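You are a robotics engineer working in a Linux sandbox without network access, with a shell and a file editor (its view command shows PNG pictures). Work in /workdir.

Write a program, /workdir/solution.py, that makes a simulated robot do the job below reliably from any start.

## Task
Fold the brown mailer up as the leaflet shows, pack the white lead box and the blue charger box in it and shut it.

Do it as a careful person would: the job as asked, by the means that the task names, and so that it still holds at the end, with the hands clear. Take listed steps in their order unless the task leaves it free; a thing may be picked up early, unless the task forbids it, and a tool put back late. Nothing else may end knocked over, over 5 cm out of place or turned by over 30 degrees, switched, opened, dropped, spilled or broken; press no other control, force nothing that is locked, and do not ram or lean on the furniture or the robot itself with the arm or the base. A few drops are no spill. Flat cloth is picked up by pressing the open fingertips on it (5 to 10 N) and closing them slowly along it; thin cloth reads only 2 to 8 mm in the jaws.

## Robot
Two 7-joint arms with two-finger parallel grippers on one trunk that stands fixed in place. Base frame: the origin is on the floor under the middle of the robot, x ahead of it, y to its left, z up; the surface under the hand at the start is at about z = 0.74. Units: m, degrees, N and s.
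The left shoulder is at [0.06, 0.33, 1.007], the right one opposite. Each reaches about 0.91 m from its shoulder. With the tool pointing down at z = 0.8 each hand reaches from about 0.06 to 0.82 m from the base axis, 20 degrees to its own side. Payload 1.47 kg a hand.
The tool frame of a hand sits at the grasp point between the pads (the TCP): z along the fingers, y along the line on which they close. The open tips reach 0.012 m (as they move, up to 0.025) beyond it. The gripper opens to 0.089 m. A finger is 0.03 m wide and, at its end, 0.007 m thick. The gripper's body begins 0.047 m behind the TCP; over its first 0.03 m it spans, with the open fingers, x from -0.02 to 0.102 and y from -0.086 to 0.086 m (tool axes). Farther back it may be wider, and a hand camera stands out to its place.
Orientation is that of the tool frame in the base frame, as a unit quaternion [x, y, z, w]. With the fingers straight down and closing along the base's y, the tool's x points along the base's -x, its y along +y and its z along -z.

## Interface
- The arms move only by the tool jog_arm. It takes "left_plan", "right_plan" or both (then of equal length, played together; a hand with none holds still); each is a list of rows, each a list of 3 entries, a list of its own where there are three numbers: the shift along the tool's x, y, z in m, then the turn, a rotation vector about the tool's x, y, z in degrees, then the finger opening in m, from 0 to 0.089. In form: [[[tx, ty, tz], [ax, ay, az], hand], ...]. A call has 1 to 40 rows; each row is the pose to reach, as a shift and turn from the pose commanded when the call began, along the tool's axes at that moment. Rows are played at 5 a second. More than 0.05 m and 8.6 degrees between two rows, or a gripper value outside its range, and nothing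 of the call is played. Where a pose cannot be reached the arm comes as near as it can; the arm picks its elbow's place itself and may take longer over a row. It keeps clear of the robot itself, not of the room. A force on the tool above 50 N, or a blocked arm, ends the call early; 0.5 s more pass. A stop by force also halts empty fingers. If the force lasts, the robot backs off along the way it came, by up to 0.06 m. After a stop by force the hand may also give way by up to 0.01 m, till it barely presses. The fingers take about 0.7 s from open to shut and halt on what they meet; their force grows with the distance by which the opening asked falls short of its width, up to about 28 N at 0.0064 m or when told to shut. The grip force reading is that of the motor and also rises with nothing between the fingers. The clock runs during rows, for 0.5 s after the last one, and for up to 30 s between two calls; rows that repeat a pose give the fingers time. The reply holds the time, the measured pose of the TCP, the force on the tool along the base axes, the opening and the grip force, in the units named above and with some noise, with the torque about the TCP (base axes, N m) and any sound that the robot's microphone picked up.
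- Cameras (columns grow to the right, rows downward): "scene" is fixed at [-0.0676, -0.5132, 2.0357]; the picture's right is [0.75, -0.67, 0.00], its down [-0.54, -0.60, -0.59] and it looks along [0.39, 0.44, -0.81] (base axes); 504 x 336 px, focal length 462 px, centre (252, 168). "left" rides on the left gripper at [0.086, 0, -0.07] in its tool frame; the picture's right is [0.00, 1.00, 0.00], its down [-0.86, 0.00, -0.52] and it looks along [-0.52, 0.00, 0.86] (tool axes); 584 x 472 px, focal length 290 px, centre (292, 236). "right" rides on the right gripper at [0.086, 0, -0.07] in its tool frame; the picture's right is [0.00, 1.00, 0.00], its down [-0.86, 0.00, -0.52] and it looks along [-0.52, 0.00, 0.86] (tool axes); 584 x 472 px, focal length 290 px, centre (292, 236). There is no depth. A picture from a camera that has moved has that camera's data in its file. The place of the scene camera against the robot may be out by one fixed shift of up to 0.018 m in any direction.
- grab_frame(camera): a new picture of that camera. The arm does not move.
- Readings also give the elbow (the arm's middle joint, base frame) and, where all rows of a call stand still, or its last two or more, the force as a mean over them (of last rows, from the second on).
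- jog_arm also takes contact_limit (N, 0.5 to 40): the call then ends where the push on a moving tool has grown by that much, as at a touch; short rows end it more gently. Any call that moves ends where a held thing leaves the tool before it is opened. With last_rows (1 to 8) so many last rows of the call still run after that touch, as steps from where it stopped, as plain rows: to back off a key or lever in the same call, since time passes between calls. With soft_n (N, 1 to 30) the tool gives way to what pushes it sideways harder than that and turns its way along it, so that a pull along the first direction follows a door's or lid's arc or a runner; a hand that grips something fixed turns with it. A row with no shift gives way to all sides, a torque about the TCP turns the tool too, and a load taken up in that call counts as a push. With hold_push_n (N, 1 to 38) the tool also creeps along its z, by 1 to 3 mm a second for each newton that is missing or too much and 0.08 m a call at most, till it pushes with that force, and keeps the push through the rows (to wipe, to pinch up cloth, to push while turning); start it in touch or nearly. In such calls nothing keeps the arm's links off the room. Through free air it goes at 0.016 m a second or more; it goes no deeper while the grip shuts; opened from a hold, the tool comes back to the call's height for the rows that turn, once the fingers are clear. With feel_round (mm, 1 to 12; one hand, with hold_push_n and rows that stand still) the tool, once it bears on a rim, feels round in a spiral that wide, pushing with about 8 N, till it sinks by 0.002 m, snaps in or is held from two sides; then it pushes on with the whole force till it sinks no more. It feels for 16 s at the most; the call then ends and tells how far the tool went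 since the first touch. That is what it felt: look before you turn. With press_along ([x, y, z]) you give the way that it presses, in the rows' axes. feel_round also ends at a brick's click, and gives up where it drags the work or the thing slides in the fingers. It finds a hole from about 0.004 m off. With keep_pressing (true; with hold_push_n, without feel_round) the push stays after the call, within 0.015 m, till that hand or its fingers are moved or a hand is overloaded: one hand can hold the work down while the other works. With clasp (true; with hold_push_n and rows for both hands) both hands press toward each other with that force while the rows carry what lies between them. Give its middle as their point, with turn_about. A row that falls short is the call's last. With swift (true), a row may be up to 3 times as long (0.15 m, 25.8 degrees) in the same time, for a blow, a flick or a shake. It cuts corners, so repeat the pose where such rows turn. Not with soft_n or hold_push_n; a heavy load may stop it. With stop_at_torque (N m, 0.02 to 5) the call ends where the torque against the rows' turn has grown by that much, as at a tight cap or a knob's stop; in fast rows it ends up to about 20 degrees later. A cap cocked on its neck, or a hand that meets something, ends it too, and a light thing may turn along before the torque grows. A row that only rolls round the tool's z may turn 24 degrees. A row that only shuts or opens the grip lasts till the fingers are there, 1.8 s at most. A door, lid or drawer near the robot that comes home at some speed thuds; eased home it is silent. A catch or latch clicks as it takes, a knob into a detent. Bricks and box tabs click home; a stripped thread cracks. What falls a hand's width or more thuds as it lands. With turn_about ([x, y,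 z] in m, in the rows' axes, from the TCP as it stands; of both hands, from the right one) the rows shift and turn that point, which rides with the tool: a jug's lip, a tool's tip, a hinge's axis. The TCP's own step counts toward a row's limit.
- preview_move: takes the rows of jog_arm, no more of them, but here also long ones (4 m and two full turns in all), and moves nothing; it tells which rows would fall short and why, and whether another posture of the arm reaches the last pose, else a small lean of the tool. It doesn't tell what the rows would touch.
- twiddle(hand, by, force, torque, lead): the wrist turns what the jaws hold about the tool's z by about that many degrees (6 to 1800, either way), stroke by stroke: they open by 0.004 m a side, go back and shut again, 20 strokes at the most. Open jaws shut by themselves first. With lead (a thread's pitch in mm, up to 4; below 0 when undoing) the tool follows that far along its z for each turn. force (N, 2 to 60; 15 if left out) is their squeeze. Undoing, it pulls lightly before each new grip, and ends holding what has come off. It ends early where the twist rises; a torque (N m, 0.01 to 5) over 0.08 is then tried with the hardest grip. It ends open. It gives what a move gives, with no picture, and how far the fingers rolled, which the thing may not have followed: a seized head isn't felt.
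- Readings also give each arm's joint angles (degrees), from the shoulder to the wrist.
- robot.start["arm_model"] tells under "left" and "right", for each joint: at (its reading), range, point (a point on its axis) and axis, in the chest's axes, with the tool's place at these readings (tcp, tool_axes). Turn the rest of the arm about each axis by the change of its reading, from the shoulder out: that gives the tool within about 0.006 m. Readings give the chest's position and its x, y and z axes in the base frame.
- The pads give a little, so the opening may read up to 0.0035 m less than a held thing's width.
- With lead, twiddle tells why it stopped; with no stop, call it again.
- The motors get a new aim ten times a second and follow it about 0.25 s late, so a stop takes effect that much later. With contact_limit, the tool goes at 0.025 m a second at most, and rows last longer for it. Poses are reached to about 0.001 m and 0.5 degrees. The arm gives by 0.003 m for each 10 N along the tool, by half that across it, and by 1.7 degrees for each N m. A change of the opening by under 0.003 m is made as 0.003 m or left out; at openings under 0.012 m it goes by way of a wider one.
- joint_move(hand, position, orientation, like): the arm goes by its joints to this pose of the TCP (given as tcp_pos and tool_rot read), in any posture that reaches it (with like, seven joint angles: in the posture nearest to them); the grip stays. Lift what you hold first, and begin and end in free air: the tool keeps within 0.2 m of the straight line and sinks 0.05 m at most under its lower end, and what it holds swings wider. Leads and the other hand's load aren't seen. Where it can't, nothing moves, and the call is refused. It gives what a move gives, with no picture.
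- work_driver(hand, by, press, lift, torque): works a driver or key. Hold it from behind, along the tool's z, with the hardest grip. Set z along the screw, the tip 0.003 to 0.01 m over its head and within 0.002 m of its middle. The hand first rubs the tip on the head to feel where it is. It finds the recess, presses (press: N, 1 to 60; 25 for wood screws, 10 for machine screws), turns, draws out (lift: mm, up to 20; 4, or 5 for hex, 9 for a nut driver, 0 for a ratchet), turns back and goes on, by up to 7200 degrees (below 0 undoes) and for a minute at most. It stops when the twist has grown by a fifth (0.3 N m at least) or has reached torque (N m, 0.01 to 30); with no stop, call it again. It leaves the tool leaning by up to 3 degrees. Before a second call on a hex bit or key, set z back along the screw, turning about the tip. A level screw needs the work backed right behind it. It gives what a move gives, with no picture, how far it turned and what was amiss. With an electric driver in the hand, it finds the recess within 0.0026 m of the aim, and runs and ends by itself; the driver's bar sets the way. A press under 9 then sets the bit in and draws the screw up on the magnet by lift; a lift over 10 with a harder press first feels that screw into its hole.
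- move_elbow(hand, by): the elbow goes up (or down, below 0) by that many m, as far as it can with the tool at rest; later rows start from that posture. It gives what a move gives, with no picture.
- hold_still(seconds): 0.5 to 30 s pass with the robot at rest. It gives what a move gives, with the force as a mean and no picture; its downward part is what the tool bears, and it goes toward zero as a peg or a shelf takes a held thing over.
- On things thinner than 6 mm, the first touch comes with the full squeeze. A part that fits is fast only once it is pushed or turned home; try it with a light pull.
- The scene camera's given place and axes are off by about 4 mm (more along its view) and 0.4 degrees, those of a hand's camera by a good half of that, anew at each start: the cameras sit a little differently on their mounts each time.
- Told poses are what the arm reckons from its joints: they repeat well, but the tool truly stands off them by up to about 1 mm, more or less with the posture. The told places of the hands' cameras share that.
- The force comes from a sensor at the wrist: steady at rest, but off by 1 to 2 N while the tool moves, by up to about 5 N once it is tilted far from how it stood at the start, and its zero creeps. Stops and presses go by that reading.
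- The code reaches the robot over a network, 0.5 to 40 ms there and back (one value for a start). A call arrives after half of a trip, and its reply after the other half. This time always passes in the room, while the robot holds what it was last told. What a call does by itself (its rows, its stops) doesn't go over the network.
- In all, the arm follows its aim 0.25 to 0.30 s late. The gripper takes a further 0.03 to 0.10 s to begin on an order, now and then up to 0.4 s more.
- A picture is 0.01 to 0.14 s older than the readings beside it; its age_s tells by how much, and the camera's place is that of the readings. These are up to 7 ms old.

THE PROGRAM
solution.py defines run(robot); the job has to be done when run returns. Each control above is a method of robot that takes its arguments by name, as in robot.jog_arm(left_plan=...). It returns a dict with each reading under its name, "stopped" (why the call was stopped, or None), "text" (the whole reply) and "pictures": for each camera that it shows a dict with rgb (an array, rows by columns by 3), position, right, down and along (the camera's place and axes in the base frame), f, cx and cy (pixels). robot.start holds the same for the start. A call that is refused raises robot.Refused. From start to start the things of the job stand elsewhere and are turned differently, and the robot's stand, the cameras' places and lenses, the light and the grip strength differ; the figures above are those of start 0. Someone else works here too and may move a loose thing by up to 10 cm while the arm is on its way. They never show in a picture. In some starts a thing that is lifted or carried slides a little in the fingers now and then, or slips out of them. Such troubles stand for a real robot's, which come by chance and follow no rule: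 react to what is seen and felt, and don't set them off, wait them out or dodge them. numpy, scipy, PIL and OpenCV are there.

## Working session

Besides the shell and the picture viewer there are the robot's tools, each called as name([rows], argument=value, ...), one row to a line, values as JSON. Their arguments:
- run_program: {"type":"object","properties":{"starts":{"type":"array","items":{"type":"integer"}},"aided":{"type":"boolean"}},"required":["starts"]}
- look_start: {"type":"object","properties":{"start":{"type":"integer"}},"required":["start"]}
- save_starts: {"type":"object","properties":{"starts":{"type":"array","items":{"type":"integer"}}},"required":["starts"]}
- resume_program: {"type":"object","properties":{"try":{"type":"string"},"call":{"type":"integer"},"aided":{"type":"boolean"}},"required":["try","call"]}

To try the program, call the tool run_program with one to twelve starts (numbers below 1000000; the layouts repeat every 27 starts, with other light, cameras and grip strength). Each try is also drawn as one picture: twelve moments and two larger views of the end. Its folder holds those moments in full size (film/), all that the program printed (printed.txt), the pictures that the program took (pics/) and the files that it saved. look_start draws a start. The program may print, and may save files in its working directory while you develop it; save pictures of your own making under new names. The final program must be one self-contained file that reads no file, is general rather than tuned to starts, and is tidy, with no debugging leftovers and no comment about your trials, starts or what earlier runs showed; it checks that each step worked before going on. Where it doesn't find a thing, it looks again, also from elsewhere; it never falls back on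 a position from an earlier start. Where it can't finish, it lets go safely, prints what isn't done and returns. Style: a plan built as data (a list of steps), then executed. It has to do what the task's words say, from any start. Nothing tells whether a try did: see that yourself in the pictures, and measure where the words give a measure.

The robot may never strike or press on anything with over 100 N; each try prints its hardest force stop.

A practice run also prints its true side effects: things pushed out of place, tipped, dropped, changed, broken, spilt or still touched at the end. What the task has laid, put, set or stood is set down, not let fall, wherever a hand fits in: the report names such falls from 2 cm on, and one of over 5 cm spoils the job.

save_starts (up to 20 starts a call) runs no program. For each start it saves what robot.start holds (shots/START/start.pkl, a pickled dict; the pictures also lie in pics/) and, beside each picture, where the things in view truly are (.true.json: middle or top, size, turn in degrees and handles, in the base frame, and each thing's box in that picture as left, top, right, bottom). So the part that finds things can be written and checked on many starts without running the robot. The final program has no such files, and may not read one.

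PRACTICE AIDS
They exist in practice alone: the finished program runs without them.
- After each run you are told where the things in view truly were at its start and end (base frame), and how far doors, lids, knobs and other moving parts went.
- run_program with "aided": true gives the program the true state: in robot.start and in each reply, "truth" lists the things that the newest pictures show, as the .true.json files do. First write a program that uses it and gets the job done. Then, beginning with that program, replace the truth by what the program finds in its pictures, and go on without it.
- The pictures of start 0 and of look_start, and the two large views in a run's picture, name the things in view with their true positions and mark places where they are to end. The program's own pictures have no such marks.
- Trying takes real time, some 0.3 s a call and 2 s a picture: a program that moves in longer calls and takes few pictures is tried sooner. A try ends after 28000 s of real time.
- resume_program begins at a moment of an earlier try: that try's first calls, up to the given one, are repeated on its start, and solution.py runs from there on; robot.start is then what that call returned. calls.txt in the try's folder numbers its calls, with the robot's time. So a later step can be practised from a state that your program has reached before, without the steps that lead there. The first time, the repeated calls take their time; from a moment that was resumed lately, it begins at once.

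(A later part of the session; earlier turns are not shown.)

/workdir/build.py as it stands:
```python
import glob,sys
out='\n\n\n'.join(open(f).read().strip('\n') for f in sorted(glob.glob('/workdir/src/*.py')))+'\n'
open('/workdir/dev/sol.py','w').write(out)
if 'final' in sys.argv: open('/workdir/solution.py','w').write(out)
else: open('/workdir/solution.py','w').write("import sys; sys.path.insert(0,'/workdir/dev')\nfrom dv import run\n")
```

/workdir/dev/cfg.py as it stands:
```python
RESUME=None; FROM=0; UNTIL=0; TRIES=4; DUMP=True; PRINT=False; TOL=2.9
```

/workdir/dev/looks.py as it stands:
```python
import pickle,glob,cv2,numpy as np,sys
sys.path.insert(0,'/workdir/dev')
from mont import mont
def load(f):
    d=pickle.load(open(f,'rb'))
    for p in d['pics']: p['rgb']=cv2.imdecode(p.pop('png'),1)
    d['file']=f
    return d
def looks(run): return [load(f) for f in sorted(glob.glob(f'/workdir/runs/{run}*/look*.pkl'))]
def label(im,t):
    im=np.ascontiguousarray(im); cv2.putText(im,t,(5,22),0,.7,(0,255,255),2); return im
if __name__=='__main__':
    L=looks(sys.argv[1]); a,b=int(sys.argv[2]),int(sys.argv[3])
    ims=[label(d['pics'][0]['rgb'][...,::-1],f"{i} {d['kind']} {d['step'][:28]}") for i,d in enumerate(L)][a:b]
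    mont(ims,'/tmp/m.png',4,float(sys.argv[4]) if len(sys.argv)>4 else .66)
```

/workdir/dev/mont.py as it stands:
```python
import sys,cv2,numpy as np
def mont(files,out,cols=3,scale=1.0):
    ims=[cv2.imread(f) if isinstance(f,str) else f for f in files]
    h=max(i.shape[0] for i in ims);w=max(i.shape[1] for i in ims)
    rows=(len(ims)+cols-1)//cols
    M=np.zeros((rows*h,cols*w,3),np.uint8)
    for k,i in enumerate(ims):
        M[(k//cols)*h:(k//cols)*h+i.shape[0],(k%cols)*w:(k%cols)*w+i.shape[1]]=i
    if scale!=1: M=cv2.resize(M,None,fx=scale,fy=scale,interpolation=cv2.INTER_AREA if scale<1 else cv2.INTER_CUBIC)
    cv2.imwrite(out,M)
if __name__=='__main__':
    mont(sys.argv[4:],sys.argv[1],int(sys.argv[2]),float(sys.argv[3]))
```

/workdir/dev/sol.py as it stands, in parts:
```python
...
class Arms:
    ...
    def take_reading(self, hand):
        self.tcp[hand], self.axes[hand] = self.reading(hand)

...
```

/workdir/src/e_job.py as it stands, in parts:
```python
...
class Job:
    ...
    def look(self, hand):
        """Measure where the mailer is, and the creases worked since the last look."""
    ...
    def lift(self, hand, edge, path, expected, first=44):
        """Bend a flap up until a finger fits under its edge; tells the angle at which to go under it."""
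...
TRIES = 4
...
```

run_program(starts=[14,15,16,17])

```text
start 14: the program ran to its end; ended at 1326 s after 584 calls; force stops 0; side effects: none; picture: runs/094_start14/film.png
truly, at the start (base frame, m): brown mailer middle [0.566, 0.048, 0.741], turned -117.0 degrees; white lead box middle [0.613, 0.351, 0.749], turned -34.0 degrees; brown mailer inside top [0.57, 0.046, 0.743], turned -117.0 degrees; blue charger box middle [0.622, -0.28, 0.751], turned -77.0 degrees; brown mailer front wall middle [0.485, 0.089, 0.741], turned to 0.0 degrees (shut 90.0, open 0.0); brown mailer left front ear middle [0.54, 0.196, 0.741], turned to -0.0 degrees (shut 90.0, open 0.0); brown mailer right front ear middle [0.431, -0.02, 0.741], turned to -0.0 degrees (shut 90.0, open 0.0); brown mailer right inner wall middle [0.475, -0.133, 0.741], turned to 0.0 degrees (shut 90.0, open 0.0); brown mailer right wall top middle [0.49, -0.101, 0.741], turned to 0.0 degrees (shut 90.0, open 0.0); brown mailer right outer wall middle [0.507, -0.069, 0.741], turned to -0.0 degrees (shut 90.0, open 0.0); brown mailer left outer wall middle [0.625, 0.164, 0.741], turned to -0.0 degrees (shut 90.0, open 0.0); brown mailer left wall top middle [0.641, 0.196, 0.741], turned to 0.0 degrees (shut 90.0, open 0.0); brown mailer left inner wall middle [0.657, 0.228, 0.741], turned to 0.0 degrees (shut 90.0, open 0.0); brown mailer right back ear middle [0.592, -0.101, 0.741], turned to 0.0 degrees (shut 90.0, open 0.0); brown mailer back wall middle [0.648, 0.006, 0.741], turned to -0.0 degrees (shut 90.0, open 0.0); brown mailer left back ear middle [0.701, 0.115, 0.741], turned to 0.0 degrees (shut 90.0, open 0.0)
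truly, at the end (base frame, m): brown mailer left wall top middle [0.426, 0.093, 0.807], turned to 85.3 degrees (shut 90.0, open 0.0); brown mailer right wall top middle [0.419, -0.098, 0.807], turned to 87.7 degrees (shut 90.0, open 0.0); brown mailer left outer wall middle [0.426, 0.096, 0.774], turned to 89.6 degrees (shut 90.0, open 0.0); brown mailer right outer wall middle [0.419, -0.101, 0.774], turned to 89.6 degrees (shut 90.0, open 0.0); brown mailer left inner wall middle [0.426, 0.089, 0.775], turned to 94.0 degrees (shut 90.0, open 0.0); brown mailer left lid wing middle [0.426, 0.084, 0.78], turned to 90.6 degrees (shut 90.0, open 0.0); brown mailer right inner wall middle [0.419, -0.094, 0.775], turned to 91.7 degrees (shut 90.0, open 0.0); brown mailer right lid wing middle [0.42, -0.09, 0.78], turned to 89.7 degrees (shut 90.0, open 0.0); brown mailer lid middle [0.423, -0.003, 0.804], turned to 91.1 degrees (shut 90.0, open 0.0); brown mailer tuck flap middle [0.366, 0.0, 0.773], turned to 88.5 degrees (shut 90.0, open 0.0); brown mailer front wall middle [0.363, 0.0, 0.774], turned to 89.3 degrees (shut 90.0, open 0.0); brown mailer back wall middle [0.481, -0.005, 0.774], turned to 91.1 degrees (shut 90.0, open 0.0)
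truly, parts that move: brown mailer front wall turns from 90 (shut) to 0 (open) degrees: 0 at the start, 0 to 134.8 on the way, 89.3 at the end; brown mailer left front ear turns from 90 (shut) to 0 (open) degrees: -0 at the start, -1.1 to 149.7 on the way, 89.5 at the end; brown mailer right front ear turns from 90 (shut) to 0 (open) degrees: -0 at the start, -1.1 to 149.1 on the way, 89.5 at the end; brown mailer right inner wall turns from 90 (shut) to 0 (open) degrees: 0 at the start, 0 to 127.3 on the way, 91.7 at the end; brown mailer right wall top turns from 90 (shut) to 0 (open) degrees: 0 at the start, 0 to 90.1 on the way, 87.7 at the end; brown mailer right outer wall turns from 90 (shut) to 0 (open) degrees: -0 at the start, -0 to 90.5 on the way, 89.6 at the end; brown mailer left outer wall turns from 90 (shut) to 0 (open) degrees: -0 at the start, -2.3 to 98.3 on the way, 89.6 at the end; brown mailer left wall top turns from 90 (shut) to 0 (open) degrees: 0 at the start, -0.1 to 89.6 on the way, 85.3 at the end
Could not pack the blue charger box: the box slipped out of the fingers
Could not pack the blue charger box: the box slipped out of the fingers
The mailer is packed and shut.

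start 15: the program ran to its end; ended at 1383 s after 613 calls; force stops 0; side effects: none; picture: runs/094_start15/film.png
truly, at the start (base frame, m): brown mailer middle [0.488, -0.041, 0.741], turned -125.0 degrees; white lead box middle [0.582, 0.25, 0.749], turned 138.0 degrees; brown mailer inside top [0.491, -0.043, 0.743], turned -125.0 degrees; blue charger box middle [0.576, -0.336, 0.751], turned -102.0 degrees; brown mailer right lid wing middle [0.575, -0.236, 0.741], turned to 0.0 degrees (shut 90.0, open 0.0); brown mailer right back ear middle [0.494, -0.192, 0.741], turned to 0.0 degrees (shut 90.0, open 0.0); brown mailer lid middle [0.637, -0.144, 0.741], turned to -0.0 degrees (shut 90.0, open 0.0); brown mailer back wall middle [0.563, -0.093, 0.741], turned to -0.0 degrees (shut 90.0, open 0.0); brown mailer right outer wall middle [0.414, -0.149, 0.741], turned to -0.0 degrees (shut 90.0, open 0.0); brown mailer right wall top middle [0.393, -0.178, 0.741], turned to 0.0 degrees (shut 90.0, open 0.0); brown mailer tuck flap middle [0.708, -0.193, 0.741], turned to -0.0 degrees (shut 90.0, open 0.0); brown mailer right inner wall middle [0.373, -0.207, 0.741], turned to 0.0 degrees (shut 90.0, open 0.0); brown mailer left front ear middle [0.482, 0.11, 0.741], turned to -0.0 degrees (shut 90.0, open 0.0); brown mailer left lid wing middle [0.701, -0.053, 0.741], turned to 0.0 degrees (shut 90.0, open 0.0); brown mailer front wall middle [0.413, 0.011, 0.741], turned to 0.0 degrees (shut 90.0, open 0.0); brown mailer right front ear middle [0.345, -0.09, 0.741], turned to -0.0 degrees (shut 90.0, open 0.0)
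truly, at the end (base frame, m): brown mailer left wall top middle [0.429, 0.094, 0.807], turned to 88.0 degrees (shut 90.0, open 0.0); brown mailer right wall top middle [0.428, -0.096, 0.807], turned to 86.9 degrees (shut 90.0, open 0.0); brown mailer left outer wall middle [0.429, 0.097, 0.774], turned to 89.6 degrees (shut 90.0, open 0.0); brown mailer right outer wall middle [0.428, -0.1, 0.774], turned to 89.6 degrees (shut 90.0, open 0.0); brown mailer left inner wall middle [0.429, 0.09, 0.775], turned to 91.3 degrees (shut 90.0, open 0.0); brown mailer left lid wing middle [0.429, 0.086, 0.78], turned to 90.9 degrees (shut 90.0, open 0.0); brown mailer right inner wall middle [0.428, -0.092, 0.775], turned to 92.4 degrees (shut 90.0, open 0.0); brown mailer right lid wing middle [0.429, -0.088, 0.78], turned to 90.6 degrees (shut 90.0, open 0.0); brown mailer lid middle [0.429, -0.001, 0.804], turned to 91.1 degrees (shut 90.0, open 0.0); brown mailer back wall middle [0.487, -0.001, 0.774], turned to 91.1 degrees (shut 90.0, open 0.0); brown mailer tuck flap middle [0.372, -0.001, 0.773], turned to 88.5 degrees (shut 90.0, open 0.0); brown mailer front wall middle [0.369, -0.001, 0.774], turned to 89.3 degrees (shut 90.0, open 0.0); blue t-shirt middle [0.656, 0.553, 0.784], its own corners (two of the hem, then the upper outer ends) [[0.563, 0.545, 0.743], [0.667, 0.571, 0.742], [0.576, 0.428, 0.752], [0.588, 0.612, 0.741]], the middle of its top edge [0.766, 0.522, 0.744], 12% lying open
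truly, parts that move: brown mailer right lid wing turns from 90 (shut) to 0 (open) degrees: 0 at the start, -0.9 to 155.3 on the way, 90.6 at the end; brown mailer right back ear turns from 90 (shut) to 0 (open) degrees: 0 at the start, -0.7 to 146.4 on the way, 89.5 at the end; brown mailer lid turns from 90 (shut) to 0 (open) degrees: -0 at the start, -8 to 91.2 on the way, 91.1 at the end; brown mailer back wall turns from 90 (shut) to 0 (open) degrees: -0 at the start, -0 to 91.1 on the way, 91.1 at the end; brown mailer right outer wall turns from 90 (shut) to 0 (open) degrees: -0 at the start, -0 to 90.5 on the way, 89.6 at the end; brown mailer right wall top turns from 90 (shut) to 0 (open) degrees: 0 at the start, 0 to 89.7 on the way, 86.9 at the end; brown mailer tuck flap turns from 90 (shut) to 0 (open) degrees: -0 at the start, -0.1 to 94.3 on the way, 88.5 at the end; brown mailer right inner wall turns from 90 (shut) to 0 (open) degrees: 0 at the start, 0 to 128.5 on the way, 92.4 at the end
Could not raise the front wall: the pad slips off the edge of the card
The mailer is packed and shut.

start 16: the program ran to its end; ended at 1171 s after 509 calls; force stops 0; side effects: none; picture: runs/094_start16/film.png
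truly, at the start (base frame, m): brown mailer middle [0.578, -0.002, 0.741], turned -117.0 degrees; white lead box middle [0.592, 0.385, 0.749], turned 71.0 degrees; brown mailer inside top [0.582, -0.004, 0.743], turned -117.0 degrees; blue charger box middle [0.598, -0.285, 0.751], turned -46.0 degrees; brown mailer right inner wall middle [0.485, -0.182, 0.741], turned to 0.0 degrees (shut 90.0, open 0.0); brown mailer left front ear middle [0.554, 0.147, 0.741], turned to -0.0 degrees (shut 90.0, open 0.0); brown mailer right wall top middle [0.502, -0.151, 0.741], turned to 0.0 degrees (shut 90.0, open 0.0); brown mailer front wall middle [0.497, 0.04, 0.741], turned to 0.0 degrees (shut 90.0, open 0.0); brown mailer right outer wall middle [0.518, -0.119, 0.741], turned to -0.0 degrees (shut 90.0, open 0.0); brown mailer right front ear middle [0.443, -0.069, 0.741], turned to -0.0 degrees (shut 90.0, open 0.0); brown mailer right back ear middle [0.603, -0.151, 0.741], turned to 0.0 degrees (shut 90.0, open 0.0); brown mailer left outer wall middle [0.639, 0.114, 0.741], turned to -0.0 degrees (shut 90.0, open 0.0); brown mailer left wall top middle [0.655, 0.146, 0.741], turned to 0.0 degrees (shut 90.0, open 0.0); brown mailer left inner wall middle [0.671, 0.177, 0.741], turned to 0.0 degrees (shut 90.0, open 0.0); brown mailer right lid wing middle [0.689, -0.185, 0.741], turned to 0.0 degrees (shut 90.0, open 0.0); brown mailer back wall middle [0.66, -0.044, 0.741], turned to -0.0 degrees (shut 90.0, open 0.0)
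truly, at the end (base frame, m): brown mailer left wall top middle [0.431, 0.097, 0.807], turned to 86.8 degrees (shut 90.0, open 0.0); brown mailer right wall top middle [0.424, -0.094, 0.807], turned to 87.8 degrees (shut 90.0, open 0.0); brown mailer left outer wall middle [0.431, 0.1, 0.774], turned to 89.6 degrees (shut 90.0, open 0.0); brown mailer right outer wall middle [0.424, -0.097, 0.774], turned to 89.6 degrees (shut 90.0, open 0.0); brown mailer left inner wall middle [0.431, 0.093, 0.775], turned to 92.5 degrees (shut 90.0, open 0.0); brown mailer right lid wing middle [0.425, -0.086, 0.78], turned to 89.3 degrees (shut 90.0, open 0.0); brown mailer right inner wall middle [0.424, -0.09, 0.775], turned to 91.6 degrees (shut 90.0, open 0.0); brown mailer left lid wing middle [0.432, 0.088, 0.78], turned to 90.2 degrees (shut 90.0, open 0.0); brown mailer lid middle [0.428, 0.001, 0.804], turned to 91.1 degrees (shut 90.0, open 0.0); brown mailer back wall middle [0.486, -0.001, 0.774], turned to 91.1 degrees (shut 90.0, open 0.0); brown mailer tuck flap middle [0.371, 0.004, 0.773], turned to 88.5 degrees (shut 90.0, open 0.0); brown mailer front wall middle [0.368, 0.004, 0.774], turned to 89.3 degrees (shut 90.0, open 0.0)
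truly, parts that move: brown mailer right inner wall turns from 90 (shut) to 0 (open) degrees: 0 at the start, 0 to 127.1 on the way, 91.6 at the end; brown mailer left front ear turns from 90 (shut) to 0 (open) degrees: -0 at the start, -2.4 to 151.8 on the way, 89.5 at the end; brown mailer right wall top turns from 90 (shut) to 0 (open) degrees: 0 at the start, -0.2 to 90.3 on the way, 87.8 at the end; brown mailer front wall turns from 90 (shut) to 0 (open) degrees: 0 at the start, 0 to 135.6 on the way, 89.3 at the end; brown mailer right outer wall turns from 90 (shut) to 0 (open) degrees: -0 at the start, -0 to 90.5 on the way, 89.6 at the end; brown mailer right front ear turns from 90 (shut) to 0 (open) degrees: -0 at the start, -2.4 to 148.8 on the way, 89.5 at the end; brown mailer right back ear turns from 90 (shut) to 0 (open) degrees: 0 at the start, -1.2 to 146.2 on the way, 89.5 at the end; brown mailer left outer wall turns from 90 (shut) to 0 (open) degrees: -0 at the start, -1.7 to 99.3 on the way, 89.6 at the end
The mailer is packed and shut.

start 17: the program ran to its end; ended at 1134 s after 491 calls; force stops 0; side effects: none; picture: runs/094_start17/film.png
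truly, at the start (base frame, m): brown mailer middle [0.427, -0.031, 0.741], turned -97.0 degrees; white lead box middle [0.469, 0.293, 0.749], turned 117.0 degrees; brown mailer inside top [0.43, -0.032, 0.743], turned -97.0 degrees; blue charger box middle [0.461, -0.43, 0.751], turned -74.0 degrees; brown mailer left wall top middle [0.446, 0.134, 0.741], turned to 0.0 degrees (shut 90.0, open 0.0); brown mailer left inner wall middle [0.45, 0.169, 0.741], turned to 0.0 degrees (shut 90.0, open 0.0); brown mailer left outer wall middle [0.442, 0.099, 0.741], turned to -0.0 degrees (shut 90.0, open 0.0); brown mailer left front ear middle [0.351, 0.1, 0.741], turned to -0.0 degrees (shut 90.0, open 0.0); brown mailer right inner wall middle [0.403, -0.232, 0.741], turned to 0.0 degrees (shut 90.0, open 0.0); brown mailer left back ear middle [0.53, 0.078, 0.741], turned to 0.0 degrees (shut 90.0, open 0.0); brown mailer right wall top middle [0.407, -0.197, 0.741], turned to 0.0 degrees (shut 90.0, open 0.0); brown mailer right outer wall middle [0.411, -0.162, 0.741], turned to -0.0 degrees (shut 90.0, open 0.0); brown mailer right back ear middle [0.502, -0.162, 0.741], turned to 0.0 degrees (shut 90.0, open 0.0); brown mailer right front ear middle [0.323, -0.141, 0.741], turned to -0.0 degrees (shut 90.0, open 0.0); brown mailer front wall middle [0.336, -0.021, 0.741], turned to 0.0 degrees (shut 90.0, open 0.0); brown mailer left lid wing middle [0.62, 0.058, 0.741], turned to 0.0 degrees (shut 90.0, open 0.0)
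truly, at the end (base frame, m): brown mailer right wall top middle [0.419, -0.096, 0.807], turned to 87.4 degrees (shut 90.0, open 0.0); brown mailer left wall top middle [0.428, 0.094, 0.807], turned to 84.5 degrees (shut 90.0, open 0.0); brown mailer right outer wall middle [0.419, -0.099, 0.774], turned to 89.6 degrees (shut 90.0, open 0.0); brown mailer left outer wall middle [0.428, 0.098, 0.774], turned to 89.6 degrees (shut 90.0, open 0.0); brown mailer right inner wall middle [0.419, -0.092, 0.775], turned to 91.9 degrees (shut 90.0, open 0.0); brown mailer right lid wing middle [0.42, -0.088, 0.78], turned to 89.2 degrees (shut 90.0, open 0.0); brown mailer left inner wall middle [0.428, 0.091, 0.775], turned to 94.8 degrees (shut 90.0, open 0.0); brown mailer left lid wing middle [0.428, 0.086, 0.78], turned to 89.6 degrees (shut 90.0, open 0.0); brown mailer lid middle [0.424, -0.001, 0.804], turned to 91.1 degrees (shut 90.0, open 0.0); blue t-shirt middle [0.606, 0.503, 0.784], its own corners (two of the hem, then the upper outer ends) [[0.513, 0.495, 0.743], [0.617, 0.521, 0.742], [0.526, 0.378, 0.752], [0.538, 0.562, 0.741]], the middle of its top edge [0.716, 0.472, 0.744], 12% lying open; brown mailer tuck flap middle [0.367, 0.002, 0.773], turned to 88.5 degrees (shut 90.0, open 0.0); brown mailer front wall middle [0.364, 0.002, 0.774], turned to 89.3 degrees (shut 90.0, open 0.0); brown mailer back wall middle [0.482, -0.003, 0.774], turned to 91.1 degrees (shut 90.0, open 0.0)
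truly, parts that move: brown mailer left wall top turns from 90 (shut) to 0 (open) degrees: 0 at the start, -0.3 to 88.8 on the way, 84.5 at the end; brown mailer left inner wall turns from 90 (shut) to 0 (open) degrees: 0 at the start, 0 to 133.6 on the way, 94.8 at the end; brown mailer left outer wall turns from 90 (shut) to 0 (open) degrees: -0 at the start, -2.2 to 98.8 on the way, 89.6 at the end; brown mailer left front ear turns from 90 (shut) to 0 (open) degrees: -0 at the start, -2.7 to 149.9 on the way, 89.5 at the end; brown mailer right inner wall turns from 90 (shut) to 0 (open) degrees: 0 at the start, 0 to 131.7 on the way, 91.9 at the end; brown mailer left back ear turns from 90 (shut) to 0 (open) degrees: 0 at the start, -2.5 to 145.5 on the way, 89.5 at the end; brown mailer right wall top turns from 90 (shut) to 0 (open) degrees: 0 at the start, -0.1 to 89.7 on the way, 87.4 at the end; brown mailer right outer wall turns from 90 (shut) to 0 (open) degrees: -0 at the start, -0 to 90.5 on the way, 89.6 at the end
The mailer is packed and shut.
```

```bash
cd /workdir && cat > dev/ends.py <<'E'
import sys,glob,json,cv2,numpy as np
sys.path.insert(0,'/workdir/dev')
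from looks import label,mont
A=[];B=[]
for r in sorted(glob.glob(f'/workdir/runs/{sys.argv[1]}*')):
    fs=sorted(glob.glob(r+'/pics/*.json'))
    J=[json.load(open(f)) for f in fs]
    ins=[f for f,j in zip(fs,J) if 'right' in f and abs(j['position'][1])<.03 and .99<j['position'][2]<1.02]
    A.append(label(cv2.imread(ins[-1][:-4]+'png')[60:330,130:450],r[-7:]))
    B.append(label(cv2.imread(fs[-1][:-4]+'png')[40:310,130:450+134][:,:320] if 0 else cv2.resize(cv2.imread(fs[-1][:-4]+'png'),(320,270)),'end'))
mont(A+B,'/tmp/m.png',len(A),1 if len(A)<5 else .8)
E
python3 dev/ends.py 094
```

```text
(no output)
```

View /tmp/m.png

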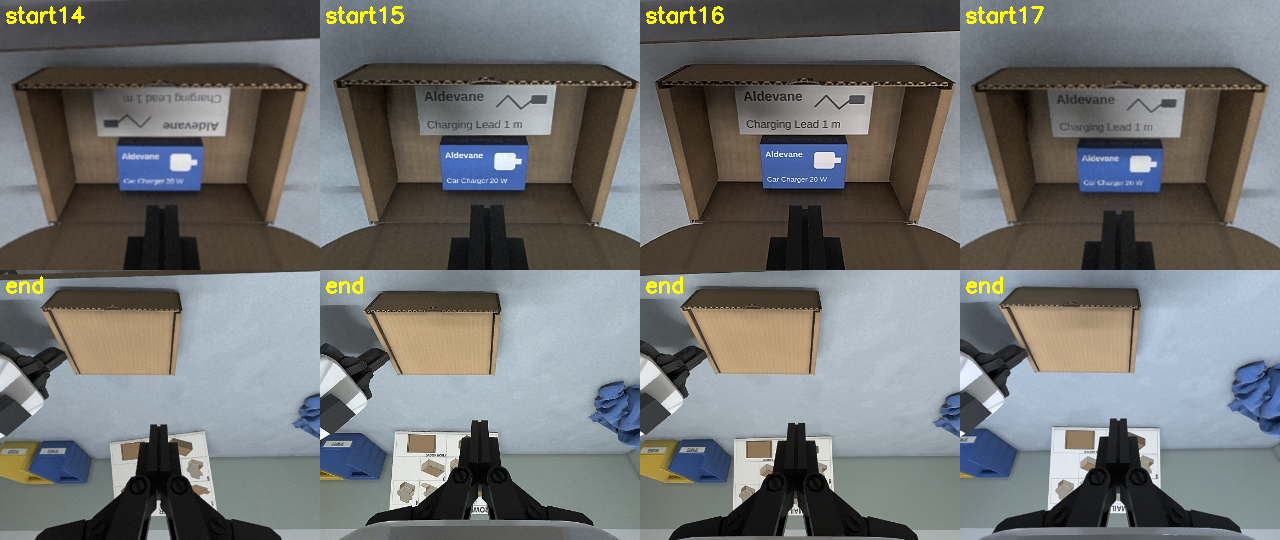

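```bash
cd /workdir && cp solution.py bak/solution_094.py && awk '$1>=415 && $1<=520 {printf "%s:%s:%s ", $1,$2,substr($4,1,4)}' runs/094_start14/calls.txt; echo; python3 - <<'E'
import glob,json,cv2,sys,numpy as np
sys.path.insert(0,'/workdir/dev')
from looks import label,mont
ims=[]
for f in sorted(glob.glob('/workdir/runs/094_start14/pics/*right.json')):
    j=json.load(open(f))
    if j['position'][2]<.9: ims.append(label(cv2.imread(f[:-4]+'png'),f[-14:-5]+str(np.round(np.array(j['position'][:2])*1000))))
mont(ims,'/tmp/m.png',4,.56)
E
python3 build.py; echo "RESUME=None; FROM=0; UNTIL=5; TRIES=2; DUMP=True; PRINT=False; TOL=1.5" > dev/cfg.py
```

```text
415:949.9:jog_ 416:952.3:jog_ 417:956.4:join 418:957.5:hold 419:957.5:grab 420:958.9:join 421:960.0:hold 422:960.0:grab 423:961.5:join 424:962.5:hold 425:962.6:grab 426:966.9:join 427:968.0:hold 428:968.0:grab 429:969.5:join 430:970.5:hold 431:970.6:grab 432:975.0:join 433:976.0:hold 434:976.0:grab 435:990.4:jog_ 436:992.2:jog_ 437:994.0:jog_ 438:995.0:hold 439:995.1:grab 440:997.4:jog_ 441:1001.5:join 442:1003.6:jog_ 443:1004.4:jog_ 444:1005.5:hold 445:1005.5:grab 446:1006.9:jog_ 447:1007.6:jog_ 448:1008.7:hold 449:1008.7:grab 450:1011.1:jog_ 451:1013.5:jog_ 452:1014.7:jog_ 453:1015.7:jog_ 454:1019.4:jog_ 455:1020.8:jog_ 456:1021.6:jog_ 457:1022.8:jog_ 458:1024.2:jog_ 459:1027.2:jog_ 460:1031.5:join 461:1032.5:hold 462:1032.6:grab 463:1034.6:join 464:1035.6:hold 465:1035.7:grab 466:1037.2:join 467:1038.2:hold 468:1038.2:grab 469:1042.6:join 470:1043.6:hold 471:1043.7:grab 472:1045.3:join 473:1046.4:hold 474:1046.4:grab 475:1050.8:join 476:1051.8:hold 477:1051.9:grab 478:1070.3:jog_ 479:1072.1:jog_ 480:1073.9:jog_ 481:1074.9:hold 482:1075.0:grab 483:1077.3:jog_ 484:1082.6:join 485:1085.8:jog_ 486:1086.5:jog_ 487:1087.6:hold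 488:1087.6:grab 489:1089.1:jog_ 490:1089.9:jog_ 491:1091.0:hold 492:1091.0:grab 493:1093.4:jog_ 494:1095.0:jog_ 495:1096.2:jog_ 496:1097.2:jog_ 497:1104.0:jog_ 498:1107.0:jog_ 499:1109.9:jog_ 500:1111.1:jog_ 501:1112.3:jog_ 502:1113.3:jog_ 503:1114.7:jog_ 504:1115.7:hold 505:1115.7:grab 506:1119.2:jog_ 507:1120.2:jog_ 508:1125.8:join 509:1127.8:jog_ 510:1130.9:jog_ 511:1132.5:jog_ 512:1134.7:jog_ 513:1135.8:hold 514:1135.8:grab 515:1138.8:jog_ 516:1141.0:jog_ 517:1150.5:jog_ 518:1156.1:hold 519:1160.7:jog_ 520:1162.1:jog_ 
```

View /tmp/m.png

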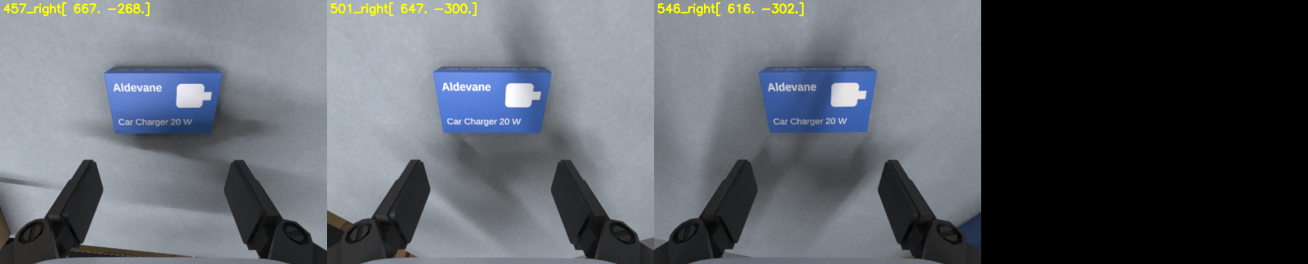

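run_program(starts=[15], aided=true)

```text
start 15: the program ran to its end; ended at 228 s after 131 calls; force stops 0; side effects: mailer is still touched; picture: runs/095_start15/film.png
truly, at the start (base frame, m): brown mailer middle [0.488, -0.041, 0.741], turned -125.0 degrees; white lead box middle [0.582, 0.25, 0.749], turned 138.0 degrees; brown mailer inside top [0.491, -0.043, 0.743], turned -125.0 degrees; blue charger box middle [0.576, -0.336, 0.751], turned -102.0 degrees; brown mailer right lid wing middle [0.575, -0.236, 0.741], turned to 0.0 degrees (shut 90.0, open 0.0); brown mailer right back ear middle [0.494, -0.192, 0.741], turned to 0.0 degrees (shut 90.0, open 0.0); brown mailer lid middle [0.637, -0.144, 0.741], turned to -0.0 degrees (shut 90.0, open 0.0); brown mailer back wall middle [0.563, -0.093, 0.741], turned to -0.0 degrees (shut 90.0, open 0.0); brown mailer right outer wall middle [0.414, -0.149, 0.741], turned to -0.0 degrees (shut 90.0, open 0.0); brown mailer right wall top middle [0.393, -0.178, 0.741], turned to 0.0 degrees (shut 90.0, open 0.0); brown mailer tuck flap middle [0.708, -0.193, 0.741], turned to -0.0 degrees (shut 90.0, open 0.0); brown mailer right inner wall middle [0.373, -0.207, 0.741], turned to 0.0 degrees (shut 90.0, open 0.0); brown mailer left front ear middle [0.482, 0.11, 0.741], turned to -0.0 degrees (shut 90.0, open 0.0); brown mailer left lid wing middle [0.701, -0.053, 0.741], turned to 0.0 degrees (shut 90.0, open 0.0); brown mailer front wall middle [0.413, 0.011, 0.741], turned to 0.0 degrees (shut 90.0, open 0.0); brown mailer right front ear middle [0.345, -0.09, 0.741], turned to -0.0 degrees (shut 90.0, open 0.0)
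truly, at the end (base frame, m): brown mailer middle [0.433, 0.001, 0.741], turned -91.0 degrees; white lead box middle [0.473, 0.325, 0.749], turned 0.0 degrees; brown mailer inside top [0.437, 0.001, 0.743], turned -91.0 degrees; brown mailer back wall middle [0.525, 0.0, 0.741], turned to 0.0 degrees (shut 90.0, open 0.0); brown mailer front wall middle [0.368, 0.003, 0.773], turned to 78.1 degrees (shut 90.0, open 0.0); brown mailer left back ear middle [0.525, 0.121, 0.742], turned to 0.0 degrees (shut 90.0, open 0.0); brown mailer left outer wall middle [0.435, 0.132, 0.742], turned to 0.0 degrees (shut 90.0, open 0.0); brown mailer right back ear middle [0.521, -0.121, 0.742], turned to 0.0 degrees (shut 90.0, open 0.0); brown mailer right outer wall middle [0.431, -0.13, 0.742], turned to 0.0 degrees (shut 90.0, open 0.0); brown mailer lid middle [0.615, -0.002, 0.742], turned to -0.0 degrees (shut 90.0, open 0.0); brown mailer left front ear middle [0.369, 0.124, 0.772], turned to -1.4 degrees (shut 90.0, open 0.0); brown mailer left wall top middle [0.436, 0.168, 0.742], turned to 0.1 degrees (shut 90.0, open 0.0); brown mailer right front ear middle [0.365, -0.119, 0.772], turned to -1.4 degrees (shut 90.0, open 0.0); brown mailer left lid wing middle [0.617, 0.11, 0.742], turned to 0.0 degrees (shut 90.0, open 0.0); brown mailer right wall top middle [0.431, -0.165, 0.742], turned to 0.0 degrees (shut 90.0, open 0.0); brown mailer right lid wing middle [0.613, -0.113, 0.742], turned to 0.0 degrees (shut 90.0, open 0.0)
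truly, parts that move: brown mailer right lid wing turns from 90 (shut) to 0 (open) degrees: 0 at the start, 0 to 0 on the way, 0 at the end; brown mailer right back ear turns from 90 (shut) to 0 (open) degrees: 0 at the start, 0 to 0 on the way, 0 at the end; brown mailer lid turns from 90 (shut) to 0 (open) degrees: -0 at the start, -0 to -0 on the way, -0 at the end; brown mailer back wall turns from 90 (shut) to 0 (open) degrees: -0 at the start, -0 to -0 on the way, 0 at the end; brown mailer right outer wall turns from 90 (shut) to 0 (open) degrees: -0 at the start, -0 to -0 on the way, 0 at the end; brown mailer right wall top turns from 90 (shut) to 0 (open) degrees: 0 at the start, 0 to 0 on the way, 0 at the end; brown mailer tuck flap turns from 90 (shut) to 0 (open) degrees: -0 at the start, -0 to -0 on the way, -0 at the end; brown mailer right inner wall turns from 90 (shut) to 0 (open) degrees: 0 at the start, 0 to 0 on the way, -0 at the end
The mailer is packed and shut.
```

```bash
cd /workdir && dev/H 130 | sed -n '/== step 4/,$p' | grep -v ' 1[01][0-9]\.*[0-9]* *\] F\| 5[789]\.*[0-9]* *\] F\| 24[0-9]\.*[0-9]* *\] F' | head -70
```

```text
== step 4 raise the front wall from call 98
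103 t165 l[ 0.5 35.1 61.8] F[-0 1 0] o0/23N 
104 t168 l[ 0.3 35.2 16.1] F[-0 1 0] o0/23N 
105 t170 l[-0.1 34.7 8.7] F[0 0 1] o0/23N STOP 
106 t172 l[-0.1 34.4 7.2] F[-3 0 31] o0/22N 
107 t173 l[-0.1 34.5 7.2] F[-1 2 30] o0/22N 
 >14 follow True sh0.81 err[-0.4 -1.2 -0.5] 
114 t184 |lF[-1 2 30] r[ 31.8 -102.3 11.2] F[0 0 0] o58 
115 t186 |lF[-1 2 30] r[ 31.3 -102.7 2.4] F[ 1 -1 2] o58 STOP 
116 t186 |lF[-1 2 30] r[ 31.4 -102.6 2.5] F[ 2 -2 4] o58 
117 t188 |lF[-1 2 30] r[ 38.2 -93.5 2.7] F[-0 -3 3] o58 
118 t197 |lF[ 0 4 28] r[ 39.4 -69.7 53.8] F[ 3 -11 5] o60/6N front=45 AT[433 1 -91 0] 
119 t200 hold |lF[ 0 4 28] |rF[ 3 -10 6] 
120 t202 |lF[ 0 4 29] r[ 39.8 -109.9 62.3] F[0 0 0] o58 front=22 
 >15 follow True sh0.87 err[ 0.8 -1.3 0 ] front=22/22
125 t211 |lF[ 0 4 29] r[ 40.5 -106.8 32.4] F[-0 -0 0] o36 
126 t218 |lF[ 0 4 29] r[39.9 -5.5 42.9] F[-0 -3 3] o36/2N front=135 
127 t223 hold |lF[ 0 4 29] |rF[-1 -3 2] 
128 t225 |lF[ 0 4 29] r[ 40.2 -64.4 97.9] F[0 0 0] o50 front=78 
 >16 follow True sh0.89 err[ 0.9 -0.7 0.1] front=78/78
## 4 raise the front wall @98 t228 [433 1 -91] front=78
## !! The mailer is packed and shut.
```

```bash
cd /workdir && awk '$1>=96 && $1<=215 {printf "%s:%.0f:%s ", $1,$2,substr($4,1,3)}' runs/094_start15/calls.txt; echo; python3 - <<'E'
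import glob,json,cv2,sys,numpy as np
sys.path.insert(0,'/workdir/dev')
from looks import label,mont
ims=[]
for f in sorted(glob.glob('/workdir/runs/094_start15/pics/*right.json')):
    n=int(f[-14:-11])
    if 115<n<250: ims.append(label(cv2.imread(f[:-4]+'png')[60:440,150:584],f[-14:-5]))
mont(ims[:12],'/tmp/m.png',4,.75)
E
```

```text
96:160:jog 97:162:jog 98:164:jog 99:166:jog 100:167:jog 101:168:hol 102:168:gra 103:171:jog 104:172:joi 105:173:jog 106:176:jog 107:178:jog 108:178:jog 109:180:jog 110:189:jog 111:193:hol 112:196:jog 113:198:jog 114:199:hol 115:199:gra 116:202:jog 117:203:joi 118:205:jog 119:207:jog 120:209:jog 121:210:jog 122:212:jog 123:220:jog 124:224:hol 125:227:jog 126:229:jog 127:230:hol 128:230:gra 129:233:jog 130:234:joi 131:235:jog 132:238:jog 133:240:jog 134:240:jog 135:242:jog 136:251:jog 137:254:hol 138:257:jog 139:260:jog 140:260:hol 141:261:gra 142:263:jog 143:264:joi 144:265:jog 145:268:jog 146:270:jog 147:270:jog 148:272:jog 149:281:jog 150:284:hol 151:287:jog 152:290:jog 153:291:hol 154:291:gra 155:293:jog 156:293:jog 157:295:jog 158:297:jog 159:300:jog 160:301:jog 161:303:joi 162:304:jog 163:305:hol 164:305:gra 165:307:jog 166:310:jog 167:311:jog 168:314:jog 169:315:jog 170:318:jog 171:320:jog 172:321:hol 173:321:gra 174:324:jog 175:325:joi 176:326:jog 177:328:jog 178:330:jog 179:331:jog 180:333:jog 181:342:jog 182:345:hol 183:348:jog 184:350:jog 185:351:hol 186:351:gra 187:354:jog 188:355:joi 189:356:jog 190:358:jog 191:360:jog 192:361:jog 193:363:jog 194:372:jog 195:376:hol 196:378:jog 197:380:jog 198:381:hol 199:381:gra 200:384:jog 201:386:joi 202:388:jog 203:389:jog 204:396:jog 205:402:hol 206:404:jog 207:407:jog 208:409:joi 209:410:jog 210:411:hol 211:411:gra 212:414:jog 213:416:jog 214:418:jog 215:419:jog 
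```

View /tmp/m.png

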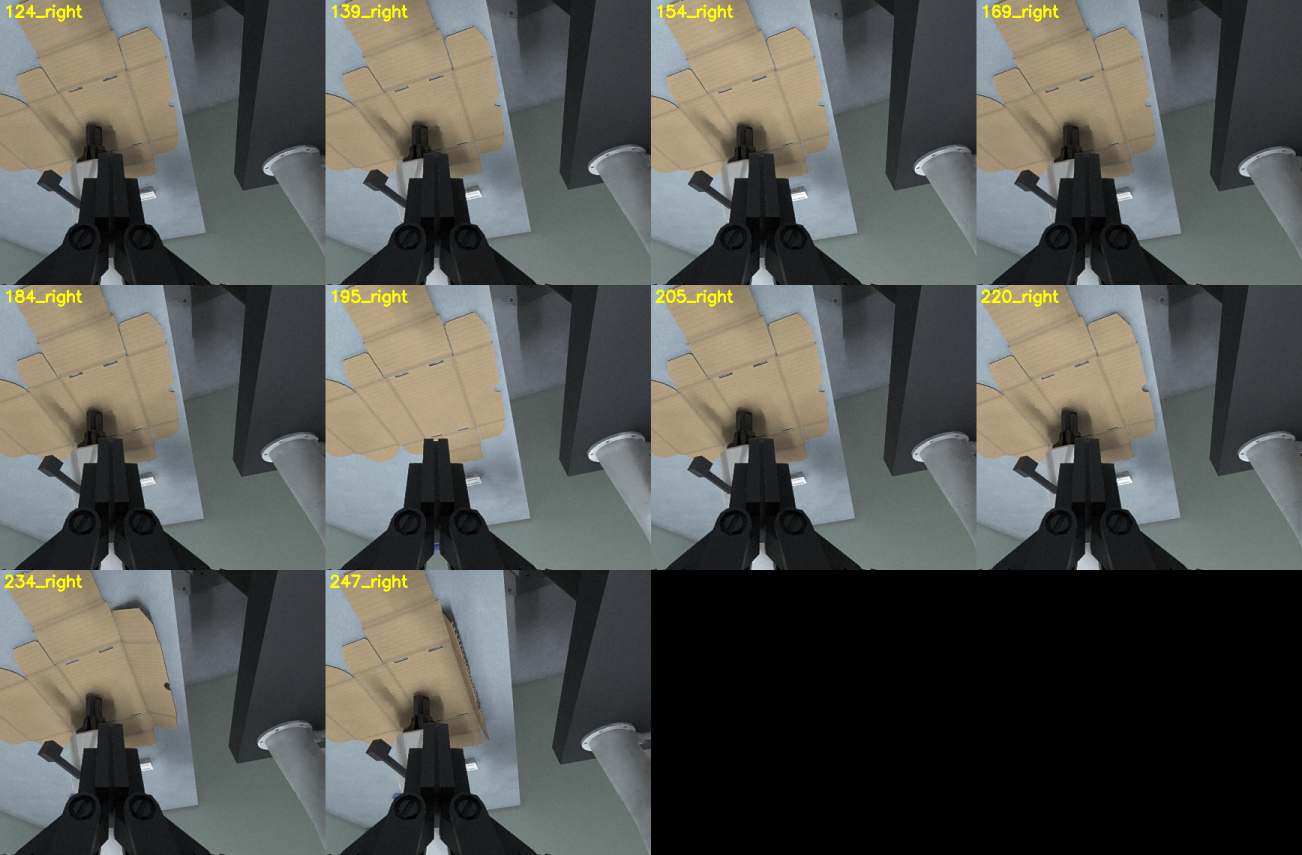

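```bash
cd /workdir && cat > dev/cfg.py <<'E'
RESUME='/workdir/runs/095_start15/st04.pkl'; FROM=4; UNTIL=5; TRIES=1; DUMP=True; PRINT=False; TOL=1
def go(job,P,log):
    import sol, numpy as np
    A=job.arms
    for h in sol.HANDS: A.take_reading(h); A.opening[h]=0
    A.cam={'left':150,'right':-20}; job.holds={'left':sol.BASE_BEHIND_FRONT}
    job.look('right'); log(job.eyes.place)
    try: job.lift('right',sol.FRONT_EDGE,sol.front_path,{'front':22})
    except sol.Trouble as e: log(e)
E
```

```text
(no output)
```

resume_program(try="094_start15", call=100, aided=true)

```text
start 15: the program ran to its end; ended at 199 s after 16 calls; force stops 0; side effects: mailer is still touched; picture: runs/096_start15/film.png
truly, at the start (base frame, m): brown mailer middle [0.488, -0.041, 0.741], turned -125.0 degrees; white lead box middle [0.582, 0.25, 0.749], turned 138.0 degrees; brown mailer inside top [0.491, -0.043, 0.743], turned -125.0 degrees; blue charger box middle [0.576, -0.336, 0.751], turned -102.0 degrees; brown mailer right lid wing middle [0.575, -0.236, 0.741], turned to 0.0 degrees (shut 90.0, open 0.0); brown mailer right back ear middle [0.494, -0.192, 0.741], turned to 0.0 degrees (shut 90.0, open 0.0); brown mailer lid middle [0.637, -0.144, 0.741], turned to -0.0 degrees (shut 90.0, open 0.0); brown mailer back wall middle [0.563, -0.093, 0.741], turned to -0.0 degrees (shut 90.0, open 0.0); brown mailer right outer wall middle [0.414, -0.149, 0.741], turned to -0.0 degrees (shut 90.0, open 0.0); brown mailer right wall top middle [0.393, -0.178, 0.741], turned to 0.0 degrees (shut 90.0, open 0.0); brown mailer tuck flap middle [0.708, -0.193, 0.741], turned to -0.0 degrees (shut 90.0, open 0.0); brown mailer right inner wall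 middle [0.373, -0.207, 0.741], turned to 0.0 degrees (shut 90.0, open 0.0); brown mailer left front ear middle [0.482, 0.11, 0.741], turned to -0.0 degrees (shut 90.0, open 0.0); brown mailer left lid wing middle [0.701, -0.053, 0.741], turned to 0.0 degrees (shut 90.0, open 0.0); brown mailer front wall middle [0.413, 0.011, 0.741], turned to 0.0 degrees (shut 90.0, open 0.0); brown mailer right front ear middle [0.345, -0.09, 0.741], turned to -0.0 degrees (shut 90.0, open 0.0)
truly, at the end (base frame, m): brown mailer middle [0.433, 0.001, 0.741], turned -91.0 degrees; white lead box middle [0.473, 0.324, 0.749], turned 0.0 degrees; brown mailer inside top [0.437, 0.001, 0.743], turned -91.0 degrees; blue charger box middle [0.475, -0.34, 0.751], turned 0.0 degrees; brown mailer back wall middle [0.525, -0.001, 0.742], turned to 0.0 degrees (shut 90.0, open 0.0); brown mailer left back ear middle [0.525, 0.12, 0.742], turned to 0.1 degrees (shut 90.0, open 0.0); brown mailer front wall middle [0.344, 0.002, 0.753], turned to 21.0 degrees (shut 90.0, open 0.0); brown mailer left outer wall middle [0.436, 0.132, 0.742], turned to 0.0 degrees (shut 90.0, open 0.0); brown mailer right back ear middle [0.521, -0.122, 0.742], turned to 0.0 degrees (shut 90.0, open 0.0); brown mailer lid middle [0.614, -0.003, 0.742], turned to -0.0 degrees (shut 90.0, open 0.0); brown mailer right outer wall middle [0.43, -0.13, 0.742], turned to 0.0 degrees (shut 90.0, open 0.0); brown mailer left wall top middle [0.436, 0.167, 0.742], turned to 0.1 degrees (shut 90.0, open 0.0); brown mailer left front ear middle [0.347, 0.124, 0.753], turned to 0.0 degrees (shut 90.0, open 0.0); brown mailer left lid wing middle [0.617, 0.108, 0.742], turned to 0.0 degrees (shut 90.0, open 0.0); brown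 mailer right front ear middle [0.342, -0.119, 0.753], turned to 0.0 degrees (shut 90.0, open 0.0); brown mailer right wall top middle [0.43, -0.166, 0.742], turned to 0.0 degrees (shut 90.0, open 0.0)
truly, parts that move: brown mailer right lid wing turns from 90 (shut) to 0 (open) degrees: 0 at the start, 0 to 0 on the way, 0 at the end; brown mailer right back ear turns from 90 (shut) to 0 (open) degrees: 0 at the start, 0 to 0 on the way, 0 at the end; brown mailer lid turns from 90 (shut) to 0 (open) degrees: -0 at the start, -0 to -0 on the way, -0 at the end; brown mailer back wall turns from 90 (shut) to 0 (open) degrees: -0 at the start, -0 to -0 on the way, 0 at the end; brown mailer right outer wall turns from 90 (shut) to 0 (open) degrees: -0 at the start, -0 to -0 on the way, 0 at the end; brown mailer right wall top turns from 90 (shut) to 0 (open) degrees: 0 at the start, 0 to 0 on the way, 0 at the end; brown mailer tuck flap turns from 90 (shut) to 0 (open) degrees: -0 at the start, -0 to -0 on the way, -0 at the end; brown mailer right inner wall turns from 90 (shut) to 0 (open) degrees: 0 at the start, 0 to 0 on the way, -0 at the end
```

```bash
cd /workdir && dev/H 130 | grep -v ' 1[01][0-9]\.*[0-9]* *\] F\| 5[789]\.*[0-9]* *\] F\| 24[0-9]\.*[0-9]* *\] F' | head -50; for r in runs/08[679]*; do echo $r; sed -n '/== step 4/,/front=4/p' $r/log.txt | grep ' r\[' | grep -B1 -A3 -m1 'STOP' | sed 's/|[lr]F\[[^]]*\]//; s/ j\[[^]]*\]//; s/\. / /g; s/\.\]/]/g; s/  */ /g; s/^[0-9]* t[0-9]* r//' | tail -n 4 | cut -c1-50 | tr '\n' '|'; echo; done
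```

```text
 >1 follow True sh0.85 err[-0.3 -0.9 -0.5] 
[429.7 0.1 -92.5]
105 t177 |lF[ 0 2 29] r[ 30.5 -102 12.2] F[0 0 0] o58 
106 t179 |lF[ 0 2 29] r[ 31.7 -102.6 2.4] F[0 0 0] o58 STOP 
107 t180 |lF[-0 2 29] r[ 31.4 -102.1 2.5] F[ 1 -2 3] o58 
108 t182 |lF[-0 2 28] r[ 35 -98.9 2.5] F[ -8 -12 3] o60/6N 
109 t190 |lF[ 0 4 29] r[ 41.2 -70.6 54 ] F[ 4 -11 6] o60/7N front=44 AT[433 1 -91 0] 
110 t194 hold |lF[ 0 4 29] |rF[ 4 -11 7] 
111 t195 |lF[ 1 3 29] r[ 38.4 -109 63.2] F[-0 0 0] o58 front=21 
 >2 follow True sh0.87 err[ 0.2 -1.3 -0.2] front=21/21
runs/086_start10
[ 30.6 -102.2 2.4] F[-0 0 0] o58 STOP |[ 30.6 -101.9 2.6] F[-2 0 2] o58 |[ 35.8 -98.6 2.3] F[ -9 -10 4] o60/6N |[ 40.2 -92.9 3.2] F[0 0 0] o62 STOP ['stopped in r|
runs/086_start6
[ 31 -101.8 2.5] F[-0 -0 0] o58 STOP |[ 31 -101.8 2.5] F[1 1 2] o58 |[ 39.1 -94.9 2.5] F[-3 -4 3] o59/3N |[ 41.6 -70.6 53.1] F[ 2 -10 5] o60/6N front=45 AT[|
runs/086_start8
[ 31.3 -101.7 0.4] F[-0 -0 1] o58 STOP |[ 31 -102.2 0.6] F[-0 -0 0] o58 |[ 38.9 -94.8 1.6] F[-2 -3 0] o58 |[ 40.8 -70.1 54.2] F[ 2 -11 6] o60/7N front=47 AT[|
runs/086_start9
[ 30.9 -103.6 2.2] F[-2 -3 0] o58 STOP |[ 30.6 -103.4 2.3] F[-1 -5 6] o59/3N |[ 37.6 -94.2 2.6] F[-6 -5 2] o59/3N |[ 40.4 -69.9 53.3] F[ 1 -11 5] o60/6N front=45 AT[|
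runs/087_start11
[ 31.1 -102.8 2.8] F[ 0 -1 0] o58 STOP |[ 30.6 -101.4 2.8] F[ 0 -1 2] o58 |[ 38.3 -94.2 2.7] F[-3 -5 3] o58/3N |[ 41.2 -68.1 54 ] F[ 3 -11 5] o60/6N front=46 AT[4|
runs/087_start12
[ 30.9 -102.2 2.2] F[0 0 0] o58 STOP |[ 30.6 -101.4 2.5] F[ 1 -0 3] o58 |[ 36.3 -98.9 2.1] F[ -7 -12 3] o62/6N |[39.6 3 66.6] F[0 0 0] o58 |
runs/087_start13

runs/087_start81
[ 31.5 -102.1 1.2] F[ 0 -1 1] o58 STOP |[ 30.2 -102 1.3] F[-0 -0 0] o58 |[ 39 -94.3 1.3] F[-2 -3 0] o58 |[ 41.1 -69.3 53.3] F[ 3 -10 5] o60/6N front=47 AT[|
runs/089_start13
[ 30.9 -102.4 2.3] F[-0 -0 0] o58 STOP |[ 31 -101.8 2.4] F[1 0 2] o58 |[ 38.7 -94.2 2.5] F[-3 -3 2] o59 |[ 41.5 -68.6 54.1] F[ 3 -10 4] o61/6N front=45 AT[|
runs/089_start136
[ 31 -101.9 2.3] F[-0 0 -0] o58 STOP |[ 31.1 -102 2.3] F[0 0 2] o58 |[ 38.5 -94 2.3] F[-3 -3 2] o58/2N |[40 1.4 70.8] F[-0 0 -0] o58 AT[428 0 -90 0] |
runs/089_start191
[ 31.4 -102.5 2.7] F[0 1 1] o58 STOP |[ 30.9 -102 2.7] F[ 1 -1 3] o58 |[ 38.5 -93.4 2.7] F[-3 -2 3] o58 |[39.7 1.8 70 ] F[0 1 0] o58 AT[389 -1 -88 0] |
runs/089_start246
[ 31 -101.6 0.8] F[ 0 -0 1] o58 STOP |[ 31 -101.9 0.9] F[-0 0 -0] o58 |[ 38.8 -94.5 1.7] F[-2 -4 0] o58 |[ 40.9 -70.2 53.5] F[ 2 -11 5] o60/6N front=46 AT[|
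```

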